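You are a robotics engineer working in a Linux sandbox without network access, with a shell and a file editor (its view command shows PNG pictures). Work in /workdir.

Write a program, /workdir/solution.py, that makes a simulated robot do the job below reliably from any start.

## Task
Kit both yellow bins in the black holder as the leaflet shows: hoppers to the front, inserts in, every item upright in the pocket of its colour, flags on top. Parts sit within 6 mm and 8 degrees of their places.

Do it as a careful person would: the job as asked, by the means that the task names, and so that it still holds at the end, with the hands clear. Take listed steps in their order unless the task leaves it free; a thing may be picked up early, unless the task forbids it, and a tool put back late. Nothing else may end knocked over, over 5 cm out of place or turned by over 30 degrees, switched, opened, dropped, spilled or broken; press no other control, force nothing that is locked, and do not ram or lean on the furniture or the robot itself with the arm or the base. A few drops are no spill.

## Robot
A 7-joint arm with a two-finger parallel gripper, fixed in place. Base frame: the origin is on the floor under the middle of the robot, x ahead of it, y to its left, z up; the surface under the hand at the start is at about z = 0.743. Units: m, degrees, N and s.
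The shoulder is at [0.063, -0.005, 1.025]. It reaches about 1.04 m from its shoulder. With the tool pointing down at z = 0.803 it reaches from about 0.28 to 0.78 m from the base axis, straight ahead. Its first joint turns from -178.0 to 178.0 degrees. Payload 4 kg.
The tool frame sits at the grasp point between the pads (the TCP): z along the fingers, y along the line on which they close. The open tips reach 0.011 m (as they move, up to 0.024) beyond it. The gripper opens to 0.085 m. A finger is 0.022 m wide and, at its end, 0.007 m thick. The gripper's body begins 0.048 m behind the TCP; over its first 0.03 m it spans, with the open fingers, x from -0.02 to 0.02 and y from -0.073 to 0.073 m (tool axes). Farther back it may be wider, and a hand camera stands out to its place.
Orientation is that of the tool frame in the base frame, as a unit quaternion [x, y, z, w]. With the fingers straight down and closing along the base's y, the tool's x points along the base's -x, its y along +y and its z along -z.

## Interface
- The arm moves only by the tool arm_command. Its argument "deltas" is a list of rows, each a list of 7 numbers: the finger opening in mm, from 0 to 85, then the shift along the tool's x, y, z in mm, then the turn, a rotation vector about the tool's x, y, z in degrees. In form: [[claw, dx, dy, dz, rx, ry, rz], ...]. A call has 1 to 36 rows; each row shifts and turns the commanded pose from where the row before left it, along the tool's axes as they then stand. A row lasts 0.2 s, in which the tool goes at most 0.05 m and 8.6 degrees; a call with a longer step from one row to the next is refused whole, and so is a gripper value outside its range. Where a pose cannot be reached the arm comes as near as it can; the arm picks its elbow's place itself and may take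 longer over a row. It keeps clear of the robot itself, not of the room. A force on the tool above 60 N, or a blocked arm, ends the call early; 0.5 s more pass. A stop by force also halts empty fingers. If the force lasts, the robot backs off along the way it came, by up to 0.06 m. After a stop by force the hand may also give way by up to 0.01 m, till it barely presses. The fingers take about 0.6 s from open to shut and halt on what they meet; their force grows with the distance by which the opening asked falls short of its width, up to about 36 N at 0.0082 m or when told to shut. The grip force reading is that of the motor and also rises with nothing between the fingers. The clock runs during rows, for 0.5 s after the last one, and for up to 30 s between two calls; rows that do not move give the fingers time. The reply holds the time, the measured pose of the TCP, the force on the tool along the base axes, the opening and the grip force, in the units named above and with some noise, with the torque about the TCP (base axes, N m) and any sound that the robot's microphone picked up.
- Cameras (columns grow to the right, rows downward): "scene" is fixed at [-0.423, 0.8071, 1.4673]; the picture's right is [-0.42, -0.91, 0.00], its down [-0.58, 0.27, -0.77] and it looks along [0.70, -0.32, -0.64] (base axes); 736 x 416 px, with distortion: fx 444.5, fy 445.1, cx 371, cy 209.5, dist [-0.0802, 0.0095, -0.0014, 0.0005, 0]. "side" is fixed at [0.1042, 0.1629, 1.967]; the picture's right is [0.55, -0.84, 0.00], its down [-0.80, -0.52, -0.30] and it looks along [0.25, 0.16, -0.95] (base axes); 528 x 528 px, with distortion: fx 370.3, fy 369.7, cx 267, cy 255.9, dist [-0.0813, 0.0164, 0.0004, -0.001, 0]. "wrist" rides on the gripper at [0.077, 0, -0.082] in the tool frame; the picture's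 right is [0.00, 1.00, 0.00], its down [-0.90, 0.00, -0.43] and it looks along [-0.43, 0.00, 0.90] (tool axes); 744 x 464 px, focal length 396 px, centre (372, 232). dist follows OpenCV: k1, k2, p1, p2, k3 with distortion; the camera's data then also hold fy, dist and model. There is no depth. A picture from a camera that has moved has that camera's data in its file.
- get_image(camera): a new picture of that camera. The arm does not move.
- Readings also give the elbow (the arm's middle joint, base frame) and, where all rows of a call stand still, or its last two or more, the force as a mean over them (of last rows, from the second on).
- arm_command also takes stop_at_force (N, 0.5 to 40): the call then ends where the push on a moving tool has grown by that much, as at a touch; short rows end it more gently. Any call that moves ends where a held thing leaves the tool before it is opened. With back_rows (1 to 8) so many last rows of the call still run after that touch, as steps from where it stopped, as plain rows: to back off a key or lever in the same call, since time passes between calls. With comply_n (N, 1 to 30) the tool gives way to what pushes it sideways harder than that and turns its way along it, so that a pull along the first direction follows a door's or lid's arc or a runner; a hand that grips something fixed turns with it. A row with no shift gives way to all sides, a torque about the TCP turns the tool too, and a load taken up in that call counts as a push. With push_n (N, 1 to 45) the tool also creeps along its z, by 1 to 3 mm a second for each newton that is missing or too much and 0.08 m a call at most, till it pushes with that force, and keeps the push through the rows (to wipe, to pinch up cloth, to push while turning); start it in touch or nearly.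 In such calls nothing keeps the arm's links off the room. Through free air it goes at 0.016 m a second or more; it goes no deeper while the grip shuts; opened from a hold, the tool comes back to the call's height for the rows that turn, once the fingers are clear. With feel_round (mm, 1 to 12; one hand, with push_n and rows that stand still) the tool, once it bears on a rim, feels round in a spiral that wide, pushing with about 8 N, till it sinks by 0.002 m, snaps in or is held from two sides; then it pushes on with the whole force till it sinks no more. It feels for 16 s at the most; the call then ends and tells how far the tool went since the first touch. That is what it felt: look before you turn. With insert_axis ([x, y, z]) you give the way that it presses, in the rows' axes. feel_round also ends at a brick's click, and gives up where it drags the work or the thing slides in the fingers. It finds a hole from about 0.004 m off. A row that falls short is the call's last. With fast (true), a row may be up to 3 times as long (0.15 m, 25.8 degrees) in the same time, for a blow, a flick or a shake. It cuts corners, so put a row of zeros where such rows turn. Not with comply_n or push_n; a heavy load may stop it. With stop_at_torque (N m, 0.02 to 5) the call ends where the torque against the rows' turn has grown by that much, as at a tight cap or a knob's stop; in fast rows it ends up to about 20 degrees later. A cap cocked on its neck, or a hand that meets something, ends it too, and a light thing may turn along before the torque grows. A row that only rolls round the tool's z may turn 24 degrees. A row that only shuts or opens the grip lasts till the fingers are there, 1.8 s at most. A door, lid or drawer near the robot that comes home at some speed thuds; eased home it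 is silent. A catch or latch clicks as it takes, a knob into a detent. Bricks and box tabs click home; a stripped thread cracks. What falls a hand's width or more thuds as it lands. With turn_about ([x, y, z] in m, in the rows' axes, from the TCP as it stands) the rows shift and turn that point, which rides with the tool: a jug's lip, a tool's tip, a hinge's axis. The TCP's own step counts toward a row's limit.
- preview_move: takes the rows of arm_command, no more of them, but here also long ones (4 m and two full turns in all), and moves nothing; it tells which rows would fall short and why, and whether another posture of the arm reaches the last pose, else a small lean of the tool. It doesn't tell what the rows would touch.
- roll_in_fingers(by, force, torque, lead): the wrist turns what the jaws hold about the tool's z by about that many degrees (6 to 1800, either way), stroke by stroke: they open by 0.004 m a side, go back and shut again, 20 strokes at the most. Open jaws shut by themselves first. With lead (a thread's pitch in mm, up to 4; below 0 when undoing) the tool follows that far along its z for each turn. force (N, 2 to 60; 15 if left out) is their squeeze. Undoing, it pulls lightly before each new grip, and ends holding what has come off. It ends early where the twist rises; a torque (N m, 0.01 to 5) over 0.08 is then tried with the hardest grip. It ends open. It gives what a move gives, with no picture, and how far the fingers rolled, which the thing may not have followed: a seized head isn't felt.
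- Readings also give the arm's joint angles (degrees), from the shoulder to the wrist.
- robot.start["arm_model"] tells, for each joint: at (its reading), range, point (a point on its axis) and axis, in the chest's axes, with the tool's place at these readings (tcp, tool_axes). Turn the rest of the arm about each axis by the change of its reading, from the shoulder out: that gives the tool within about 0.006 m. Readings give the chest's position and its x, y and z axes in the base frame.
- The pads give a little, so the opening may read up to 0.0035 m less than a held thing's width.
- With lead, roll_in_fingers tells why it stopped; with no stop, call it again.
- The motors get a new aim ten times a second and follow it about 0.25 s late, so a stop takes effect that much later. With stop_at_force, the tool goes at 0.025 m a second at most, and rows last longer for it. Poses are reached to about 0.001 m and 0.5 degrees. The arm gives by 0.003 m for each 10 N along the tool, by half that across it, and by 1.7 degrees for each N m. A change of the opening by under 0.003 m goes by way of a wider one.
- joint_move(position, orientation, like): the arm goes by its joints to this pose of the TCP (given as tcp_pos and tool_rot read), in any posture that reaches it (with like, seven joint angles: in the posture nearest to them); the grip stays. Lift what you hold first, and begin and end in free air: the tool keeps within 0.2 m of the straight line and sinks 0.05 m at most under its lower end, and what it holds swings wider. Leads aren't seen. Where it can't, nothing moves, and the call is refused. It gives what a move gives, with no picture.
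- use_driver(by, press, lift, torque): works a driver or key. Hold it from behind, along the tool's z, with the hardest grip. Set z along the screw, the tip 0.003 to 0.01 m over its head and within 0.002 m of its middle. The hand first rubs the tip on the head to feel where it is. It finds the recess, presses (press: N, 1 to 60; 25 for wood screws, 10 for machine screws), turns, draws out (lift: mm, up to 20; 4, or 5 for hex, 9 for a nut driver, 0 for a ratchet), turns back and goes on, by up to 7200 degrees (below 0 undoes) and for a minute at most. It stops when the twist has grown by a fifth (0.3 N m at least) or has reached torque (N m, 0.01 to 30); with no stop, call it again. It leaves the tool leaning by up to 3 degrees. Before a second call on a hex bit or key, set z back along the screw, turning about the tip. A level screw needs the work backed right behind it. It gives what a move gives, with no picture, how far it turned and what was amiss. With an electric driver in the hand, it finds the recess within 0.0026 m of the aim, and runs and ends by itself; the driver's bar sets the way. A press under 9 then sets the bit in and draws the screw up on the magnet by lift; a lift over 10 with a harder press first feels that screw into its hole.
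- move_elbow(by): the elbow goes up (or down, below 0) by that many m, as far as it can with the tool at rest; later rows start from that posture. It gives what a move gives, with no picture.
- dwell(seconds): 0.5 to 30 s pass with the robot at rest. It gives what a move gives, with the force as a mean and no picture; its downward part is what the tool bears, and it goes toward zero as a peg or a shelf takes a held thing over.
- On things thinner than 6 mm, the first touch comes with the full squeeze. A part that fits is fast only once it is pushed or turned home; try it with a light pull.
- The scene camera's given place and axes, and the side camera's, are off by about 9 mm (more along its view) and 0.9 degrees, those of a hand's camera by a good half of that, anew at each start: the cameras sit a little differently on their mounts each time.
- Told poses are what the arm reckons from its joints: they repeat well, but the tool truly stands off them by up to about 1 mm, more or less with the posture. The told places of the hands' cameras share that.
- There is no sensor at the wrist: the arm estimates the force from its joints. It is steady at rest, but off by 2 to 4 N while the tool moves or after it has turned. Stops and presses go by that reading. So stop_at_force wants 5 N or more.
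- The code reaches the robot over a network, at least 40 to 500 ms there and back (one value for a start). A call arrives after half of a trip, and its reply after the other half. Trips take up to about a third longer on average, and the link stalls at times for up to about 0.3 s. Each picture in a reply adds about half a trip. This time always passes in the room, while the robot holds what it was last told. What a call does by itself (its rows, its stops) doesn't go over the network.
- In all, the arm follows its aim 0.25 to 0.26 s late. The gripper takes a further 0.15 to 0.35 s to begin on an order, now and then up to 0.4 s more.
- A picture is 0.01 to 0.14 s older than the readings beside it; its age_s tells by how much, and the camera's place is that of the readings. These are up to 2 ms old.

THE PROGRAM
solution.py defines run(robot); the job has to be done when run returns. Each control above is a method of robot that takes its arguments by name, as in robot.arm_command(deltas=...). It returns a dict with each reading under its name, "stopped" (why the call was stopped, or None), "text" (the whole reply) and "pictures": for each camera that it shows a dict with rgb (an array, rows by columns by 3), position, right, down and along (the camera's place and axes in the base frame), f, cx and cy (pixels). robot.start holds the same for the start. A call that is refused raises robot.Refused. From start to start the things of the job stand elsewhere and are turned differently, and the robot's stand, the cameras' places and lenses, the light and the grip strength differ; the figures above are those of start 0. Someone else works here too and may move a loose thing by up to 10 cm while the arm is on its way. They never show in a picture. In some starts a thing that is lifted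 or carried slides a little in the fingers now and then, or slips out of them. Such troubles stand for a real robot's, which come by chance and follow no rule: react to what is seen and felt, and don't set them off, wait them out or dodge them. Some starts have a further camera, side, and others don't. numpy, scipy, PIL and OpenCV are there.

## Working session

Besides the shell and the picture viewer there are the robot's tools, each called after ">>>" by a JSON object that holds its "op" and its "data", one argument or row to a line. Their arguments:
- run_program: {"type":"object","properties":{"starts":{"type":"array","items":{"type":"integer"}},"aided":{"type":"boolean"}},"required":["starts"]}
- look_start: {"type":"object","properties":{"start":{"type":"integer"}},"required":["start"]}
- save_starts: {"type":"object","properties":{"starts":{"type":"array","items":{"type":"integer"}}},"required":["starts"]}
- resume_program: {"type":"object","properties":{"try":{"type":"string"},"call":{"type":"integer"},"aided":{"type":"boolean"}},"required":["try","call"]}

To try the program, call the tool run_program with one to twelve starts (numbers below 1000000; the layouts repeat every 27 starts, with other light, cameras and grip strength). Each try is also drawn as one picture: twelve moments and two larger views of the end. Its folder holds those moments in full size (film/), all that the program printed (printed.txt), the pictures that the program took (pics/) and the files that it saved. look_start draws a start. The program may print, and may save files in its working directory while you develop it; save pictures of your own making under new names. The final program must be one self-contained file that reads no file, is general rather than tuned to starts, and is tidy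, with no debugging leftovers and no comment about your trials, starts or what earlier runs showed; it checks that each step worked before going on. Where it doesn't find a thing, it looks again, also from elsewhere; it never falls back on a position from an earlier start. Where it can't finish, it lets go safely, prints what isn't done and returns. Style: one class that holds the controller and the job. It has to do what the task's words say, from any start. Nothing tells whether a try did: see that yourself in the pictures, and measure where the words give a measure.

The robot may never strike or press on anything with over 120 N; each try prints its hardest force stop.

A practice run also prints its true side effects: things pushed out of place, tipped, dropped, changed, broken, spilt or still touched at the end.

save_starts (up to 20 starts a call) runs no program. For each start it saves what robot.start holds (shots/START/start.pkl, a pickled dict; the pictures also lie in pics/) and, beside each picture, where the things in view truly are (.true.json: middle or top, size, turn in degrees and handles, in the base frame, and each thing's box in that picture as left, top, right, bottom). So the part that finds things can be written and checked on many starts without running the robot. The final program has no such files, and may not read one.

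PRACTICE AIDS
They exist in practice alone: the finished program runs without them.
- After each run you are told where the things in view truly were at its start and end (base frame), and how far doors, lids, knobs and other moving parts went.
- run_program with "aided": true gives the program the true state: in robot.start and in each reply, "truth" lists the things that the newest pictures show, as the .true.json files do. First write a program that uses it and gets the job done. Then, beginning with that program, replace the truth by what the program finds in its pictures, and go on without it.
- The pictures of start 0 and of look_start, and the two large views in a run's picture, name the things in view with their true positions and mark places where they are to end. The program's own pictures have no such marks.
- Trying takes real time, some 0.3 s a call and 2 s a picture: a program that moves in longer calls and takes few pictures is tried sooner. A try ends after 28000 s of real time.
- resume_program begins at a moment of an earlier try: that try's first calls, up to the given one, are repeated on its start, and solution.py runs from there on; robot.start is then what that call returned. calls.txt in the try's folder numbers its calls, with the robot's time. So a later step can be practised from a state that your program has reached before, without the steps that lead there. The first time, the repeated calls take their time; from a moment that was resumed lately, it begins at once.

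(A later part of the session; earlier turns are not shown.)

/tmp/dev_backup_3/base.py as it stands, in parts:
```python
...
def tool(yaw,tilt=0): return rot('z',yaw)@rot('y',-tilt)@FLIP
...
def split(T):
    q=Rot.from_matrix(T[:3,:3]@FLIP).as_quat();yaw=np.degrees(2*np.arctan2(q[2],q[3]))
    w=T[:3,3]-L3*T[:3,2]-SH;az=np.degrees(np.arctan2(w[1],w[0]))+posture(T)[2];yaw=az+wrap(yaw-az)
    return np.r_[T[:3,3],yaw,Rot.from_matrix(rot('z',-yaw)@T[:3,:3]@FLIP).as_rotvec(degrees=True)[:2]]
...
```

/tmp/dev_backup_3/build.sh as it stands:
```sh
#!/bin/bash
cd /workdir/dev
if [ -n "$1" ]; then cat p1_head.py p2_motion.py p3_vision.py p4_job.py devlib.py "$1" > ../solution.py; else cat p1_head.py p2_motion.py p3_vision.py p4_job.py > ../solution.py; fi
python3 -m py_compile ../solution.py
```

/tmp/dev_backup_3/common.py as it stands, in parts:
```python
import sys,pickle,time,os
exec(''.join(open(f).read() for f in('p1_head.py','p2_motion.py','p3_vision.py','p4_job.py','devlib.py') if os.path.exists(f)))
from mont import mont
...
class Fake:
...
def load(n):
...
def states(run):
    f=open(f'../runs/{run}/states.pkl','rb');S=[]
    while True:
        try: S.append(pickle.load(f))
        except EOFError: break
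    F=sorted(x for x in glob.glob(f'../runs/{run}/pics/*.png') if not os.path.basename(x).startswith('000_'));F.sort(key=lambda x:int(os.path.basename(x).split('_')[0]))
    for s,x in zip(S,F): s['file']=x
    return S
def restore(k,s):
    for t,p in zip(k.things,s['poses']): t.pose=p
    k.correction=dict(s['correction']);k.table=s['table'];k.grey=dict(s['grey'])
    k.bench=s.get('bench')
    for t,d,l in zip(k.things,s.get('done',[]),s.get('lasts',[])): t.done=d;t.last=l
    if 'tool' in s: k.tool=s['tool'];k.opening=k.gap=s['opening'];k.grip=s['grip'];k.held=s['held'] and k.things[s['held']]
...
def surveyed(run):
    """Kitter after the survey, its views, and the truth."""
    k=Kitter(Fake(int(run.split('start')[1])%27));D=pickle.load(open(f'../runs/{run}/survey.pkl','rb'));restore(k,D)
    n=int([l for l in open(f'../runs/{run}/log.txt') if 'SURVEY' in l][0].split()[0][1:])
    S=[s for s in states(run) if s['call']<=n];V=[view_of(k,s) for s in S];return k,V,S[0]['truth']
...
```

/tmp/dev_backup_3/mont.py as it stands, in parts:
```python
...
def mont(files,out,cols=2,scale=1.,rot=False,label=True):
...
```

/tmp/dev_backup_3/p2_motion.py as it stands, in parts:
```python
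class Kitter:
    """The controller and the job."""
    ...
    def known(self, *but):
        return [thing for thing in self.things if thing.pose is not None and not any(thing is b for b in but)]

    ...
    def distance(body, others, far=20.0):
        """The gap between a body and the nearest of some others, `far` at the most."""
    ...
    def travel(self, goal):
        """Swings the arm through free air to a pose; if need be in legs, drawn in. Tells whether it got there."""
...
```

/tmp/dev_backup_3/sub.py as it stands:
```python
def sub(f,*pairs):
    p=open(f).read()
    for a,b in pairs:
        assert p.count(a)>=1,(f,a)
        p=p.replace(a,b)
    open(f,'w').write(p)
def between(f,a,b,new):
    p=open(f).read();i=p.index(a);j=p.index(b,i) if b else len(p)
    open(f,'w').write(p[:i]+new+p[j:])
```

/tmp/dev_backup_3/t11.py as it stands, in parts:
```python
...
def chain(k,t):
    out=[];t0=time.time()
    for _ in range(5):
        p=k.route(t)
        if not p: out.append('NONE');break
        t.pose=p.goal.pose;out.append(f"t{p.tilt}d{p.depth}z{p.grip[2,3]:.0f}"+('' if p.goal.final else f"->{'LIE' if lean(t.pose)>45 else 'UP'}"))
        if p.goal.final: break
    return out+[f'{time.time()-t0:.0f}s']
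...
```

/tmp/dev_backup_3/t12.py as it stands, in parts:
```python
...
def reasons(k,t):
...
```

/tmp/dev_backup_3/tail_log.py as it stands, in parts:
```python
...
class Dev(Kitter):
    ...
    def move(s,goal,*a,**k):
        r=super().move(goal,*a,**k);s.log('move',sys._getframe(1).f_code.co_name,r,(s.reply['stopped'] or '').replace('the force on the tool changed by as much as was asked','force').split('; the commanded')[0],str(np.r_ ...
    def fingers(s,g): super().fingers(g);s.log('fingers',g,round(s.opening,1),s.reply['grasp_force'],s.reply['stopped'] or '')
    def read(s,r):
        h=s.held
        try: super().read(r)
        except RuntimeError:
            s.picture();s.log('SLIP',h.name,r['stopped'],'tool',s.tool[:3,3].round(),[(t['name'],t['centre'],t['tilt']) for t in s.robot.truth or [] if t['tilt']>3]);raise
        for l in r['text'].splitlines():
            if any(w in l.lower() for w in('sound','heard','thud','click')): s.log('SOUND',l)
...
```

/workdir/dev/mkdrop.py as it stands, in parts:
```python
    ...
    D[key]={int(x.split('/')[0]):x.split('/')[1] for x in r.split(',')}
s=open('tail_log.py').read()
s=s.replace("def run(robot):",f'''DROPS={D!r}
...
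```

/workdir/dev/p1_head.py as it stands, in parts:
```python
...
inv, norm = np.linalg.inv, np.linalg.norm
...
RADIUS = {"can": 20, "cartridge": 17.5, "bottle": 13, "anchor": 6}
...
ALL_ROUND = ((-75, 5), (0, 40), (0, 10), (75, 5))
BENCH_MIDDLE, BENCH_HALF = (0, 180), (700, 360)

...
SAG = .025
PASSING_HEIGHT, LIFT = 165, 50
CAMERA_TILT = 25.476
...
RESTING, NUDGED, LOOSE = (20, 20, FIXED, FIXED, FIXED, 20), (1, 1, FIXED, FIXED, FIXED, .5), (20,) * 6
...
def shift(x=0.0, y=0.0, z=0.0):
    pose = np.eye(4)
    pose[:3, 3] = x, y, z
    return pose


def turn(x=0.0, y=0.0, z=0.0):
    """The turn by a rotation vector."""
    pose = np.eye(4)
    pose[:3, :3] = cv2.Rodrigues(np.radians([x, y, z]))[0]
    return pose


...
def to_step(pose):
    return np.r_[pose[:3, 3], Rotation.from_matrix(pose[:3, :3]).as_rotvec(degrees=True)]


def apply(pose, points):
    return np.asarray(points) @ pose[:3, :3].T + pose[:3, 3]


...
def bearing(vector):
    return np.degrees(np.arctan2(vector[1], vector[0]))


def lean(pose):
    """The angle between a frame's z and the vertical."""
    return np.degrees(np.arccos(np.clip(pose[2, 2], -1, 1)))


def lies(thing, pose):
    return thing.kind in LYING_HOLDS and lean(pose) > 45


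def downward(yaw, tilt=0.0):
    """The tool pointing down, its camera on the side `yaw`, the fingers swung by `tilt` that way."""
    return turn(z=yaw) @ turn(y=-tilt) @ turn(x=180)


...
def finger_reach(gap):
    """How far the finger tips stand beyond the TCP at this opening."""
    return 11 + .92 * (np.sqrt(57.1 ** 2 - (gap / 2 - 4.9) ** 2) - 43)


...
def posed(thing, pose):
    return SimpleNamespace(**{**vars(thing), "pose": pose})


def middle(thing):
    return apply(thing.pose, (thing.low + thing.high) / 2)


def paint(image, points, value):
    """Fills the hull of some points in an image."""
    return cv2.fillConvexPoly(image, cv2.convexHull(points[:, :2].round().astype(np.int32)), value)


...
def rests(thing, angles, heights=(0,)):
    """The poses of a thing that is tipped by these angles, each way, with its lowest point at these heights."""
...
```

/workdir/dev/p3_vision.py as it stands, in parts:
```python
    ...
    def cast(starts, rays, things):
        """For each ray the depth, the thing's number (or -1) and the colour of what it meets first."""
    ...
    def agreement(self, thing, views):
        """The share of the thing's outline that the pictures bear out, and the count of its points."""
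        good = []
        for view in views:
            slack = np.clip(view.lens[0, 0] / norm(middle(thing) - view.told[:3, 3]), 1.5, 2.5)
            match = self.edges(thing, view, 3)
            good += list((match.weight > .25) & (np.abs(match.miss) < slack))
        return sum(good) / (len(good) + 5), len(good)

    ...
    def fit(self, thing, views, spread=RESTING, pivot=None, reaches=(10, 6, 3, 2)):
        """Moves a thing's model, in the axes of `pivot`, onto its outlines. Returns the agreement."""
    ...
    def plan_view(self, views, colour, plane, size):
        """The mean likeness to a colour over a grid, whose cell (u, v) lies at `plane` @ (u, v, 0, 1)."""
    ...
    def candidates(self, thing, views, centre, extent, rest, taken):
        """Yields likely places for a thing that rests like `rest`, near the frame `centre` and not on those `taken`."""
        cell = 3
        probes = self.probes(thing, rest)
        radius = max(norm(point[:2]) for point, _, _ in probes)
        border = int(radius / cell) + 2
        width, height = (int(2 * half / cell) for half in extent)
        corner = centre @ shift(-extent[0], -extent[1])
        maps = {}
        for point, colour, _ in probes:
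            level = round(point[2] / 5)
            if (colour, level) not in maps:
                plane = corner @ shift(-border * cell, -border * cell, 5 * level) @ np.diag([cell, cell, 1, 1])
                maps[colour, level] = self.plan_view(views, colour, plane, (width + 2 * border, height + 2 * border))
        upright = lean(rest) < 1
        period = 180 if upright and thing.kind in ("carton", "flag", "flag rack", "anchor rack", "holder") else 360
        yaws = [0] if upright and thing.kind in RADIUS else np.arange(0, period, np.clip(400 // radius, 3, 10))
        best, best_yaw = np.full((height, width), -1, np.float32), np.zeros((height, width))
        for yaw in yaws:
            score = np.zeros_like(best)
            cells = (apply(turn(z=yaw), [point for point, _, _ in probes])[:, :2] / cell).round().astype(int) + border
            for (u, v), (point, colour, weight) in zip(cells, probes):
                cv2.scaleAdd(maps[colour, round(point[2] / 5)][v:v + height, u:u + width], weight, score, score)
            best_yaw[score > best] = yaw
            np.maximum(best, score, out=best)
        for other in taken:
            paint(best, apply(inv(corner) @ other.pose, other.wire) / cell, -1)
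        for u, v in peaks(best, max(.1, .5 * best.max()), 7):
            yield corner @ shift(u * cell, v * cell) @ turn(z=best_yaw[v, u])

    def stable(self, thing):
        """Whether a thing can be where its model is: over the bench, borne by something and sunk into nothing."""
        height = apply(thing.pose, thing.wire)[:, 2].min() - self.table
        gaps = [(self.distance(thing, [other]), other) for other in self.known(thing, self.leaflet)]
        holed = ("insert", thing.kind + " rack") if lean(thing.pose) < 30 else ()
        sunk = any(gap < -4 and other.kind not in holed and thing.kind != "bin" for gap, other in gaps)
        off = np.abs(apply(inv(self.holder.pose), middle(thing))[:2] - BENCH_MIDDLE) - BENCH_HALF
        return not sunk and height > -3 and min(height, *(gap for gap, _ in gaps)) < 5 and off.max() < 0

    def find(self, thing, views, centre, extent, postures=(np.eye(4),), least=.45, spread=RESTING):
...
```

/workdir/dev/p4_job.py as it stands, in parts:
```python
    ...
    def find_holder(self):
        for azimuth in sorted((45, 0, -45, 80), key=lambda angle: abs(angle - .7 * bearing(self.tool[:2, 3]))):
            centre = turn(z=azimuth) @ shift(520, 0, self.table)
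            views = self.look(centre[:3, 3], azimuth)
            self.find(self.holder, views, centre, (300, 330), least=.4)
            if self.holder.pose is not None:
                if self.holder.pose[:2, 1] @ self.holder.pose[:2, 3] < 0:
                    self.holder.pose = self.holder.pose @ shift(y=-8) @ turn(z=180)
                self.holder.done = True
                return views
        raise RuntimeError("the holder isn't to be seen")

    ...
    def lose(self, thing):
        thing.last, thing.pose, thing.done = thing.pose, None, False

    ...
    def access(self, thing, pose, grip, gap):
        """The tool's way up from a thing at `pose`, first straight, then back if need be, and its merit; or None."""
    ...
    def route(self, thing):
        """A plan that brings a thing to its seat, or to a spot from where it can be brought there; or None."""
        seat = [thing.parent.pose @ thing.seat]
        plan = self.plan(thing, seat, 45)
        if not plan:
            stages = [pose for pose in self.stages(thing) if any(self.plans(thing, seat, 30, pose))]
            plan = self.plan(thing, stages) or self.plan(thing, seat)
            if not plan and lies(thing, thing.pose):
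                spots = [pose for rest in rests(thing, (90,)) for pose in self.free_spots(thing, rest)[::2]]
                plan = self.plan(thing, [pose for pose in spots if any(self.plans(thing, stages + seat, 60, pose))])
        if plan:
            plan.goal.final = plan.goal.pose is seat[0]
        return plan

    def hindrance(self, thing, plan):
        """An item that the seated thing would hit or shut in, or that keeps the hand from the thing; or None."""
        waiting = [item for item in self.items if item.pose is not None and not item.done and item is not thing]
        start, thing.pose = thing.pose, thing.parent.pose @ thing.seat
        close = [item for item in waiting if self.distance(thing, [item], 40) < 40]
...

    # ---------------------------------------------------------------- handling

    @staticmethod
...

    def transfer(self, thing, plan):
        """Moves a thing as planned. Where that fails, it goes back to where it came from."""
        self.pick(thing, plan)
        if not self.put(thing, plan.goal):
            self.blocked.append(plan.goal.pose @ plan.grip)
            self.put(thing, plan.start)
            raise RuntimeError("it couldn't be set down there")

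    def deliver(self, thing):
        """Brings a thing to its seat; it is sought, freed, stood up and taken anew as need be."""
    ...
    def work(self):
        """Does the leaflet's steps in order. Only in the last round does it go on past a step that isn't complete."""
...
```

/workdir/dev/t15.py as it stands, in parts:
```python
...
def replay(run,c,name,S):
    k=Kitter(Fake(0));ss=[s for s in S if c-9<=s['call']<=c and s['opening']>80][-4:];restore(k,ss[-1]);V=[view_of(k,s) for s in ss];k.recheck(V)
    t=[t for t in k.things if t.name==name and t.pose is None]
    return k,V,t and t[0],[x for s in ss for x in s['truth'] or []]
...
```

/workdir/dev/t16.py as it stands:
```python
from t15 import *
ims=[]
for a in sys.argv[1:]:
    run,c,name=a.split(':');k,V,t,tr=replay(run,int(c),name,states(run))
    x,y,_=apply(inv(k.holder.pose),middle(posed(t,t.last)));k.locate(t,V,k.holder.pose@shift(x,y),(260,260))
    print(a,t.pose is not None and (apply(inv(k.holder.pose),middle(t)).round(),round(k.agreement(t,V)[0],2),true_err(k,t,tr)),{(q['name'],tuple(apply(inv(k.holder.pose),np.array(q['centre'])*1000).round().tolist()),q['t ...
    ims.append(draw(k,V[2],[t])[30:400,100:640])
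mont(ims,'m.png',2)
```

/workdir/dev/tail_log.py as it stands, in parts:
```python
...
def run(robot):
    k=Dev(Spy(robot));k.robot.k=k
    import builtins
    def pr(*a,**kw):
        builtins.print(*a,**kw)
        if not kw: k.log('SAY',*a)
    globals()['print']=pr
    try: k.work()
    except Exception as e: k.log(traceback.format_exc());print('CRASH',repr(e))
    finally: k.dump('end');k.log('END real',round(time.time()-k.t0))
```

View /workdir/dev/m.png

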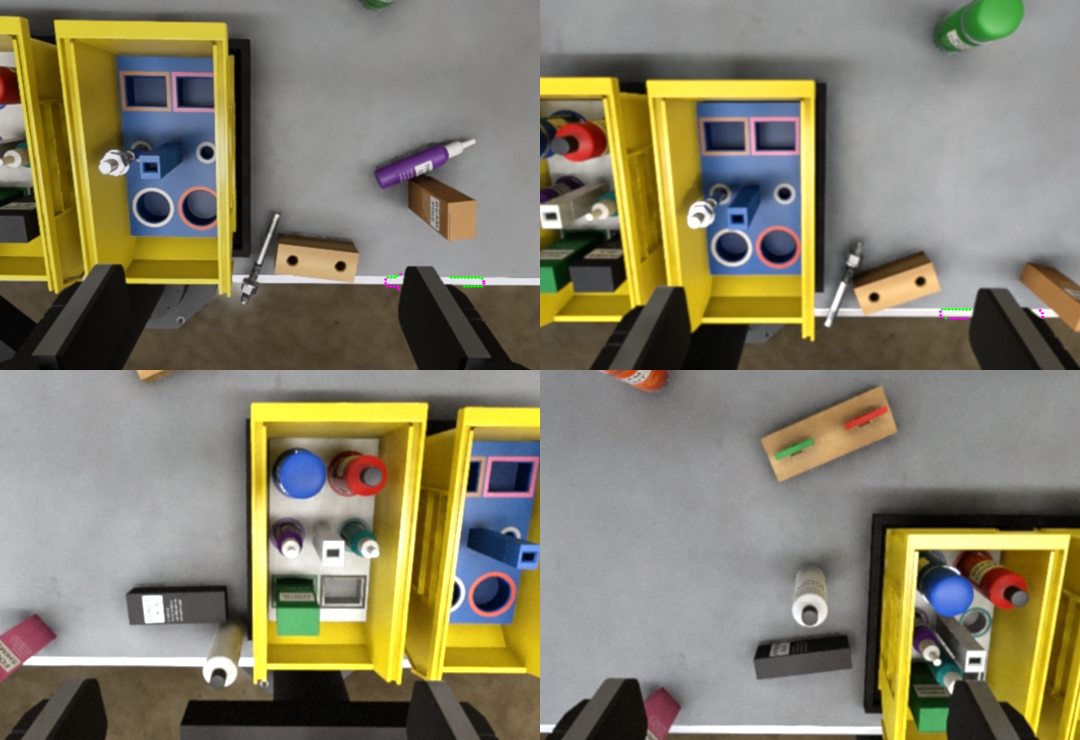

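```bash
cd /workdir/dev; python3 - <<'E'
from sub import *
sub('p1_head.py',("BENCH_MIDDLE, BENCH_HALF = (0, 180), (700, 360)","BENCH_MIDDLE, BENCH_HALF = (0, 190), (700, 345)"))
sub('p3_vision.py',("""        for other in taken:
            paint(best""","""        if self.holder.pose is not None:
            bench = [(*np.add(BENCH_MIDDLE, np.multiply(signs, BENCH_HALF)), 0) for signs in product((-1, 1), (-1, 1))]
            best *= paint(np.zeros_like(best), apply(inv(corner) @ self.holder.pose, bench) / cell, 1)
        for other in taken:
            paint(best"""),("off.max() < 0","off.max() < 5"))
E
./rg.sh 016_start9 690 716 "green carton|PICK|SAY"; export OMP_NUM_THREADS=1; (ONLY="anchor|black c" python3 t15.py 016_start{5,10} > l1.txt 2>&1 &) ; ONLY="anchor|black c" python3 t15.py 017_start{5,9,10}; sleep 5; cat l1.txt; python3 - <<'E'
from common import *
for n in range(27):
    k=Kitter(Fake(0));restore(k,pickle.load(open(f'layouts/{n}.pkl','rb')));print(round(min(apply(inv(k.holder.pose),middle(t))[1] for t in k.known())),end=' ')
E
```

```text
#715 LOSE recheck green carton [6.1 1.5 1.7 -0.2 4.0 0]
#715 fit locate green carton 0.25 moved [0.5 -2.9 -0.2 0 -0.1 1.8] err [3.3 1.1 1.7 1.5 4.0 0]
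#715 find green carton None 
#715 find green carton 0.85 [-2.2 0.8 0.7 -0.5 1.7 0]
#715 PICK white cartridge tilt 0 at [0. 0.] w 35 len 15 lean 0 final True
0175 589 steel anchor 0.84 [-0 0.8 -0.5 0 0 0.0]  3s
0175 612 steel anchor 0.73 [0 -0.8 -0.3 0 87 87.0]  24s
0179 267 black carton 0.82 [-1.7 0.5 0.6 -0.3 90 90.0]  5s
0179 287 black carton 0.68 [1.6 0.9 5.4 -0.9 89.8 90.0] FLIP 35s
01710 284 steel anchor 0.65 [0.6 2.3 0.1 0 87 87.0]  20s
01710 299 steel anchor 0.66 [-30.7 491.7 -35.1 0 58.6 0.0]  20s
0165 267 steel anchor 0.75 [0 -1.1 -0.4 0 87 87.0]  26s
0165 300 steel anchor 0.76 [0.2 -1.3 -0.4 0 87 87.0] FLIP 25s
01610 301 steel anchor 0.87 [0.4 0.6 -0.1 0 0 0.0]  0s
01610 325 steel anchor 0.65 [0.7 0.7 0.1 0 87 86.0] FLIP 23s
-148 -125 -141 -152 -154 -138 -154 -159 -154 -139 -156 -155 -171 -155 -128 -138 -128 -134 -120 -142 -158 -129 -155 -136 -146 -139 -157 
```

```bash
cd /workdir/dev; python3 - <<'E'
from common import *
for run in '017_start12 017_start5 017_start9 017_start10 017_start1 016_start7 016_start0 015_start3 015_start4 015_start6 015_start8 015_start13 015_start21 013_start2 013_start11'.split():
    k,V,_=surveyed(run);out=[]
    for x0 in(-600,200):
      for col in('glint','bright'):
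        p=k.plan_view(V,col,k.holder.pose@shift(x0,-300)@np.diag([4,2,1,1]),(100,80)).mean(1);out.append((int(-300+2*p.argmax()),round(float(p.max()),2)))
    p=k.plan_view(V,'white',k.holder.pose@shift(-600,-300)@np.diag([4,2,1,1]),(300,80)).mean(1)
    print(run,out,-300+2*(p[4:]-p[:-4]).argmax()+4,round(float((p[4:]-p[:-4]).max()),2),round(min(apply(inv(k.holder.pose),middle(t))[1] for t in k.known())),apply(inv(k.holder.pose),(0,0,0))[:2].round())
E
```

```text
017_start12 [(-176, 0.93), (-176, 0.92), (-178, 0.94), (-178, 0.94)] -182 0.82 -171 [-149. -534.]
017_start5 [(-176, 0.93), (-176, 0.9), (-176, 0.98), (-178, 0.96)] -184 0.71 -138 [-200. -483.]
017_start9 [(-176, 0.72), (-178, 0.73), (-178, 0.76), (-178, 0.77)] -184 0.63 -140 [ -50. -432.]
017_start10 [(-176, 0.76), (-178, 0.79), (-176, 0.92), (-174, 0.91)] -184 0.6 -157 [ -99. -484.]
017_start1 [(-176, 0.88), (-178, 0.9), (-176, 0.92), (-178, 0.91)] -182 0.61 -125 [-101. -483.]
016_start7 [(-172, 0.78), (-176, 0.77), (-176, 0.99), (-178, 0.98)] -182 0.71 -160 [-100. -532.]
016_start0 [(-178, 0.86), (-178, 0.9), (-178, 0.92), (-178, 0.89)] -182 0.7 -148 [ -50. -533.]
015_start3 [(-172, 0.88), (-176, 0.87), (-170, 0.77), (-176, 0.96)] -182 0.68 -152 [ -50. -533.]
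015_start4 [(-176, 0.95), (-178, 0.95), (-178, 0.96), (-178, 0.95)] -182 0.68 -154 [  -1. -483.]
015_start6 [(-174, 0.94), (-176, 0.96), (-178, 0.99), (-178, 0.98)] -182 0.75 -154 [   1. -532.]
015_start8 [(-176, 0.75), (-178, 0.77), (-176, 0.82), (-174, 0.8)] -182 0.57 -154 [ -51. -483.]
015_start13 [(-178, 0.76), (-178, 0.75), (-178, 0.99), (-178, 0.99)] -184 0.64 -155 [-199. -484.]
015_start21 [(-178, 0.74), (-178, 0.77), (-176, 0.96), (-176, 0.95)] -182 0.72 -129 [-199. -533.]
013_start2 [(-176, 0.93), (-178, 0.92), (-178, 0.96), (-178, 0.94)] -182 0.78 -141 [-200. -483.]
013_start11 [(-176, 0.7), (-178, 0.73), (-176, 0.75), (-176, 0.91)] -184 0.54 -155 [-201. -533.]
```

```bash
cd /workdir/dev; python3 - <<'E'
from sub import *
sub('p1_head.py',("BENCH_MIDDLE, BENCH_HALF = (0, 190), (700, 345)","BENCH_MIDDLE, BENCH_HALF = (0, 180), (700, 360)"))
sub('p3_vision.py',("""            bench = [(*np.add(BENCH_MIDDLE, np.multiply(signs, BENCH_HALF)), 0) for signs in product((-1, 1), (-1, 1))]
            best *= paint(np.zeros_like(best), apply(inv(corner) @ self.holder.pose, bench) / cell, 1)
""","""            x, y = np.subtract(BENCH_HALF, 0 if upright else 25)
            bench = apply(inv(corner) @ self.holder.pose @ shift(*BENCH_MIDDLE), list(product((-x, x), (-y, y), [0])))
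            best *= paint(np.zeros_like(best), bench / cell, 1)
"""),("off.max() < 5","off.max() < -lean(thing.pose) / 6"))
E
python3 - <<'E'
from t15 import *
k,V,t,tr=replay('016_start9',715,'green carton',states('016_start9'))
t.pose=t.parent.pose@t.seat;print(k.fit(t,V,LOOSE),k.stable(t),[(o.name,round(k.distance(t,[o]),1)) for o in k.known(t) if k.distance(t,[o])<10],to_step(inv(t.parent.pose@t.seat)@t.pose),to_step(inv(t.parent.pose@t.seat)@t.last))
k,V,t,tr=replay('017_start10',299,'steel anchor',states('017_start10'))
print(middle(posed(t,t.last)),[x.pose is None for x in k.items])
E
python3 t16.py "017_start10:299:steel anchor" "017_start10:284:steel anchor"
```

```text
0.8524590163934426 False [('black holder', np.float64(-4.5)), ('yellow bin', np.float64(3.5)), ('white insert', np.float64(-14.4))] [-1.09681225 -2.88147477  0.0223671  -1.51684803  0.85550572 -0.13922007] [-1.95888706  3.17739865  1.09870316 -3.79604582  1.12161574  0.18992072]
[472.22689559 -64.82991614 835.36130979] [False, False, False, False, False, False, True, False, False, False, False, False]
017_start10:299:steel anchor (array([-262., -158.,   36.]), np.float64(0.66), [-30.7, 491.7, -35.1, 0.0, 58.6, 0.0]) {('floor anchor', (244.0, -33.0, 10.0), 87)}
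017_start10:284:steel anchor (array([242., -32.,  10.]), np.float64(0.65), [0.6, 2.3, 0.1, 0.0, 87.0, 87.0]) {('floor anchor', (244.0, -33.0, 10.0), 87)}
```

View /workdir/dev/m.png

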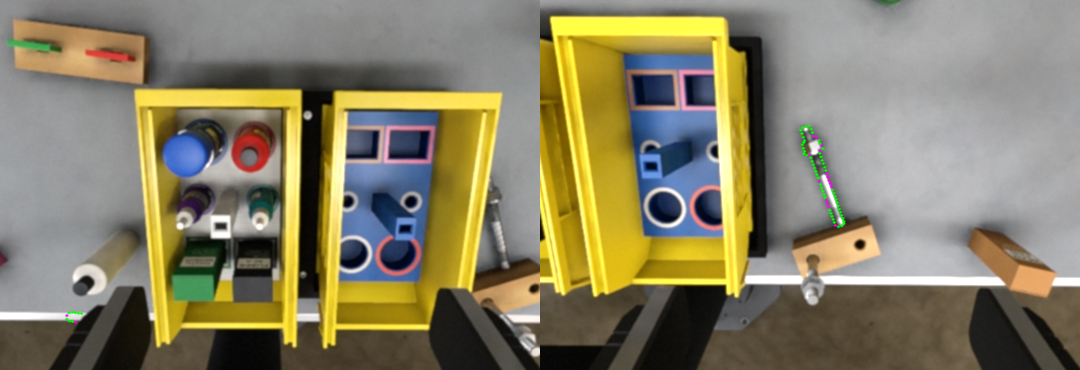

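```bash
cd /workdir/dev; python3 - <<'E'
from sub import *
sub('p3_vision.py',("(len(good) + 5), len(good)","(len(good) + (20 if len(views) > 1 else 5)), len(good)"),
('holed = ("insert",','holed = ("holder", "insert",'),(' and thing.kind != "bin" for gap',' for gap'))
E
python3 - <<'E'
from t12 import *
for run,i in (('017_start12',16),('016_start5',16),('016_start9',17),('017_start5',11),('016_start10',11)):
    k=Kitter(Fake(0));restore(k,pickle.load(open(f'../runs/{run}/end.pkl','rb')));t=k.parts[i]
    if run=='017_start5': t.pose=k.holder.pose@shift(183,-140)@turn(z=-110)@rests(t,(87,))[0]
    print(run,t.name,apply(inv(k.holder.pose),middle(t)).round(),round(bearing((inv(k.holder.pose)@t.pose)[:2,2])),reasons(k,t))
S=states('017_start12');S2=states('016_start9')
mont([[s for s in S if s['call']==524][0]['file'],[s for s in S2 if s['call']==875][0]['file']],'m.png',2,.7)
E
```

```text
017_start12 red flag [-148.  172.    3.] -40 {'table': 184, 'J': 120, 'black holder': 20, 'yellow bin': 12}
016_start5 red flag [-191.  140.    3.] 101 {'J': 108, 'table': 208, 'wood flag rack': 8, 'yellow bin': 10, 'black holder': 2}
016_start9 green flag [ 39. 270.   3.] 154 {'J': 144, 'table': 152, 'white leaflet': 36, 'ok': 4}
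017_start5 steel anchor [ 183. -140.   10.] -110 {'table': 328, 'J': 244, 'self': 2, 'black holder': 150, 'up': 6, 'wood anchor rack': 26}
016_start10 steel anchor [ 200. -110.   12.] -157 {'J': 334, 'table': 252, 'wood anchor rack': 146, 'black holder': 18, 'yellow bin': 6}
```

View /workdir/dev/m.png

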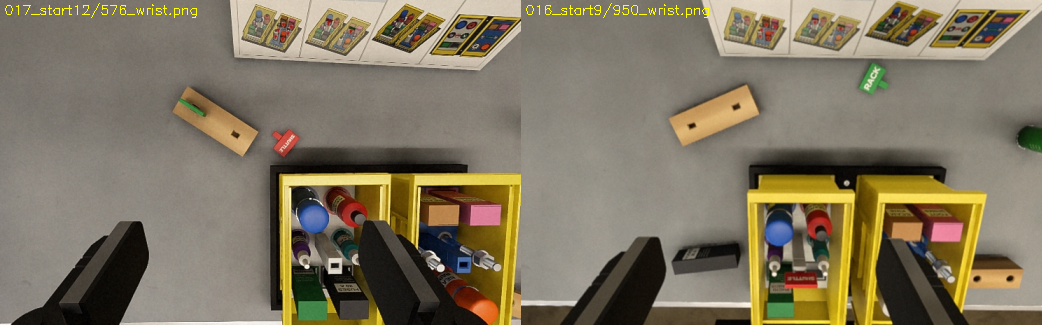

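```bash
cd /workdir/dev; python3 - <<'E'
from sub import *
sub('p4_job.py',("""    # ---------------------------------------------------------------- handling
""",'''    def drag_plan(self, thing):
        """A way to draw a fallen thing towards the open under the shut finger tips, or None."""
        others, top = self.known(thing), middle(thing) + (0, 0, 200)
        top[2] -= min(200, self.cast(top, np.array([[0., 0, -1]]), [thing])[0][0])
        least = min(0, self.distance(thing, others)) - 1
        ways = []
        for angle in (-20, 0, 20, 160, 180, 200) if thing.kind in RADIUS else range(0, 360, 20):
            way = DRAG * turn(z=bearing(thing.pose[:2, 2]) + angle)[:3, 0]
            path = [posed(thing, shift(*share * way) @ thing.pose) for share in (0, .3, .65, 1)]
            if self.margin(path[-1]) > 50 and all(self.distance(body, others) > least for body in path):
                merit = self.distance(path[-1], others, 100) - .3 * abs(norm(middle(path[-1]) - self.shoulder) - 600)
                ways.append(SimpleNamespace(way=way, path=path, merit=merit))
        for plan in sorted(ways, key=lambda way: -way.merit):
            for tilt, yaw in product((0, 20, -20, 40), range(0, 360, 15)):
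                plan.grip = inv(thing.pose) @ shift(*top + (0, 0, 8)) @ downward(yaw, tilt) @ shift(z=-finger_reach(0))
                if all(self.access(thing, body.pose, plan.grip, 0) for body in plan.path):
                    plan.start = self.access(thing, thing.pose, plan.grip, 0)
                    return plan
        return None

    # ---------------------------------------------------------------- handling
'''),
('''    def transfer(self''','''    def drag(self, thing, plan):
        """Presses lightly on a fallen thing and draws it along the bench."""
        self.fingers(0)
        if not self.travel(plan.start.above):
            self.blocked.append(thing.pose @ plan.grip)
            raise RuntimeError("the arm has no free way there")
        if self.move(thing.pose @ plan.grip, stop_at_force=8):
            self.move(shift(z=-8) @ self.tool, 3, stop_at_force=6)
            self.move(shift(*plan.way) @ self.tool, 5, push_n=7, insert_axis=(-self.tool[2, :3]).tolist())
        self.move(shift(z=PASSING_HEIGHT) @ self.tool)
        self.lose(thing)

    def transfer(self'''),
("""                if not plan:
                    print(f"{thing.name}: no way to take it")
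                    return
                self.transfer(item or thing, plan)
""","""                if plan:
                    self.transfer(item or thing, plan)
                elif lies(thing, thing.pose) and (plan := self.drag_plan(thing)):
                    self.drag(thing, plan)
                else:
                    print(f"{thing.name}: no way to take it")
                    return
"""))
sub('p3_vision.py',('''    def stable(self''','''    def margin(self, thing):
        """How far a thing's middle is from the bench's edge."""
        return (BENCH_HALF - np.abs(apply(inv(self.holder.pose), middle(thing))[:2] - BENCH_MIDDLE)).min()

    def stable(self'''),("""        off = np.abs(apply(inv(self.holder.pose), middle(thing))[:2] - BENCH_MIDDLE) - BENCH_HALF
        return not sunk and height > -3 and min(height, *(gap for gap, _ in gaps)) < 5 and off.max() < -lean(thing.pose) / 6
""","""        borne = min(height, *(gap for gap, _ in gaps)) < 5 and self.margin(thing) > lean(thing.pose) / 6
        return borne and not sunk and height > -3
"""))
sub('p1_head.py',("PASSING_HEIGHT, LIFT = 165, 50","PASSING_HEIGHT, LIFT, DRAG = 165, 50, 70"))
E
cat > mkresume.py <<'E'
# mkresume.py RUN CALL idx,idx -> tail_res.py : restores the state at the last picture <= CALL and delivers these parts
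import sys,pickle
from common import states
run,c=sys.argv[1],int(sys.argv[2]);s=[s for s in states(run) if s['call']<=c][-1];s.pop('truth')
t=open(sys.argv[4] if len(sys.argv)>4 else 'tail_log.py').read()
t=t.replace("    try: k.work()",f'''    D=pickle.loads({pickle.dumps(s)!r})
    for t,p,d,l in zip(k.things,D['poses'],D['done'],D['lasts']): t.pose=p;t.done=d;t.last=l
    k.correction=D['correction'];k.table=D['table'];k.grey=D['grey'];k.gap=k.opening
    try: [k.deliver(k.parts[i]) for i in [{sys.argv[3]}]]''')
open('tail_res.py','w').write(t)
E
python3 mkresume.py 017_start12 526 16; ./build.sh tail_res.py; sed -n '524,528p' ../runs/017_start12/calls.txt | cut -c1-100; python3 - <<'E'
from t12 import *
for run,i in (('017_start12',16),('016_start5',16),('016_start9',17),('017_start5',11),('016_start10',11)):
    k=Kitter(Fake(0));restore(k,pickle.load(open(f'../runs/{run}/end.pkl','rb')));t=k.parts[i]
    if run=='017_start5': t.pose=k.holder.pose@shift(183,-140)@turn(z=-110)@rests(t,(87,))[0]
    for _ in range(3):
        p=k.drag_plan(t)
        if not p: print(run,'no drag');break
        t.pose=p.path[-1].pose;m=apply(inv(k.holder.pose),middle(t)).round();c=chain(k,t);print(run,t.name,m,c,flush=True)
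        if 'NONE' not in c: break
E
```

```text
524 1193.8 s get_image
525 1197.9 s joint_move
526 1198.2 s get_image
527 1213.2 s arm_command
528 1215.0 s joint_move
017_start12 red flag [-95. 217.   3.] ['t-90d2.5z29->LIE', 't-45d2.5z47->UP', 't0d0z50', '13s']
016_start5 red flag [-225.   79.    3.] ['t60d2.5z44->UP', 't0d0z50', '1s']
016_start9 green flag [ -1. 213.   3.] ['t60d2.5z39->LIE', 't45d2.5z47->UP', 't0d0z50', '20s']
017_start5 no drag
016_start10 no drag
```

>>> {"op": "resume_program", "data": {
  "try": "017_start12",
  "call": 526,
  "aided": true
}}

```text
start 12: the program ran to its end; ended at 1324 s after 59 calls; force stops 0; side effects: none; picture: runs/018_start12/film.png
truly, at the start (base frame, m): pocket insert middle [0.294, 0.549, 0.802], turned 45.0 degrees; kit bin middle [0.136, 0.672, 0.803], turned 136.0 degrees; chain spray can middle [0.29, 0.353, 0.804], turned -31.0 degrees; grease cartridge middle [0.615, 0.085, 0.806], turned -61.0 degrees; threadlocker bottle middle [0.649, -0.091, 0.801], turned -38.0 degrees; oil bottle middle [0.231, 0.428, 0.801], turned -72.0 degrees; sensor carton middle [0.669, 0.013, 0.799], turned -43.0 degrees; fuse carton middle [0.359, 0.698, 0.799], turned -32.0 degrees; kit flag middle [0.45, 0.561, 0.767], turned -78.0 degrees; pocket insert middle [0.738, 0.099, 0.802], turned 47.0 degrees; kit bin middle [0.922, -0.063, 0.803], turned -57.0 degrees; safety pin carton middle [0.71, -0.039, 0.799], turned -60.0 degrees; shim carton middle [0.18, 0.454, 0.799], turned -141.0 degrees; floor anchor middle [0.575, 0.023, 0.811], turned -67.0 degrees; floor anchor middle [0.6, -0.032, 0.811], turned -64.0 degrees; resin cartridge middle [0.218, 0.295, 0.806], turned -166.0 degrees
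truly, at the end (base frame, m): pocket insert middle [0.424, 0.337, 0.812], turned -45.0 degrees; kit bin middle [0.417, 0.327, 0.809], turned 135.0 degrees; chain spray can middle [0.45, 0.404, 0.818], turned -30.0 degrees; grease cartridge middle [0.491, 0.364, 0.82], turned -135.0 degrees; threadlocker bottle middle [0.397, 0.364, 0.815], turned 116.0 degrees; oil bottle middle [0.45, 0.312, 0.815], turned 138.0 degrees; sensor carton middle [0.358, 0.311, 0.813], turned -45.0 degrees; fuse carton middle [0.397, 0.272, 0.813], turned -45.0 degrees; kit flag middle [0.393, 0.307, 0.783], turned 135.0 degrees; pocket insert middle [0.547, 0.215, 0.812], turned -45.0 degrees; kit bin middle [0.538, 0.205, 0.809], turned 135.0 degrees; safety pin carton middle [0.573, 0.282, 0.813], turned -45.0 degrees; shim carton middle [0.613, 0.243, 0.813], turned 135.0 degrees; floor anchor middle [0.52, 0.241, 0.819], turned -111.0 degrees; floor anchor middle [0.573, 0.189, 0.819], turned -103.0 degrees; resin cartridge middle [0.481, 0.188, 0.82], turned 102.0 degrees
red flag: no way to take it
```

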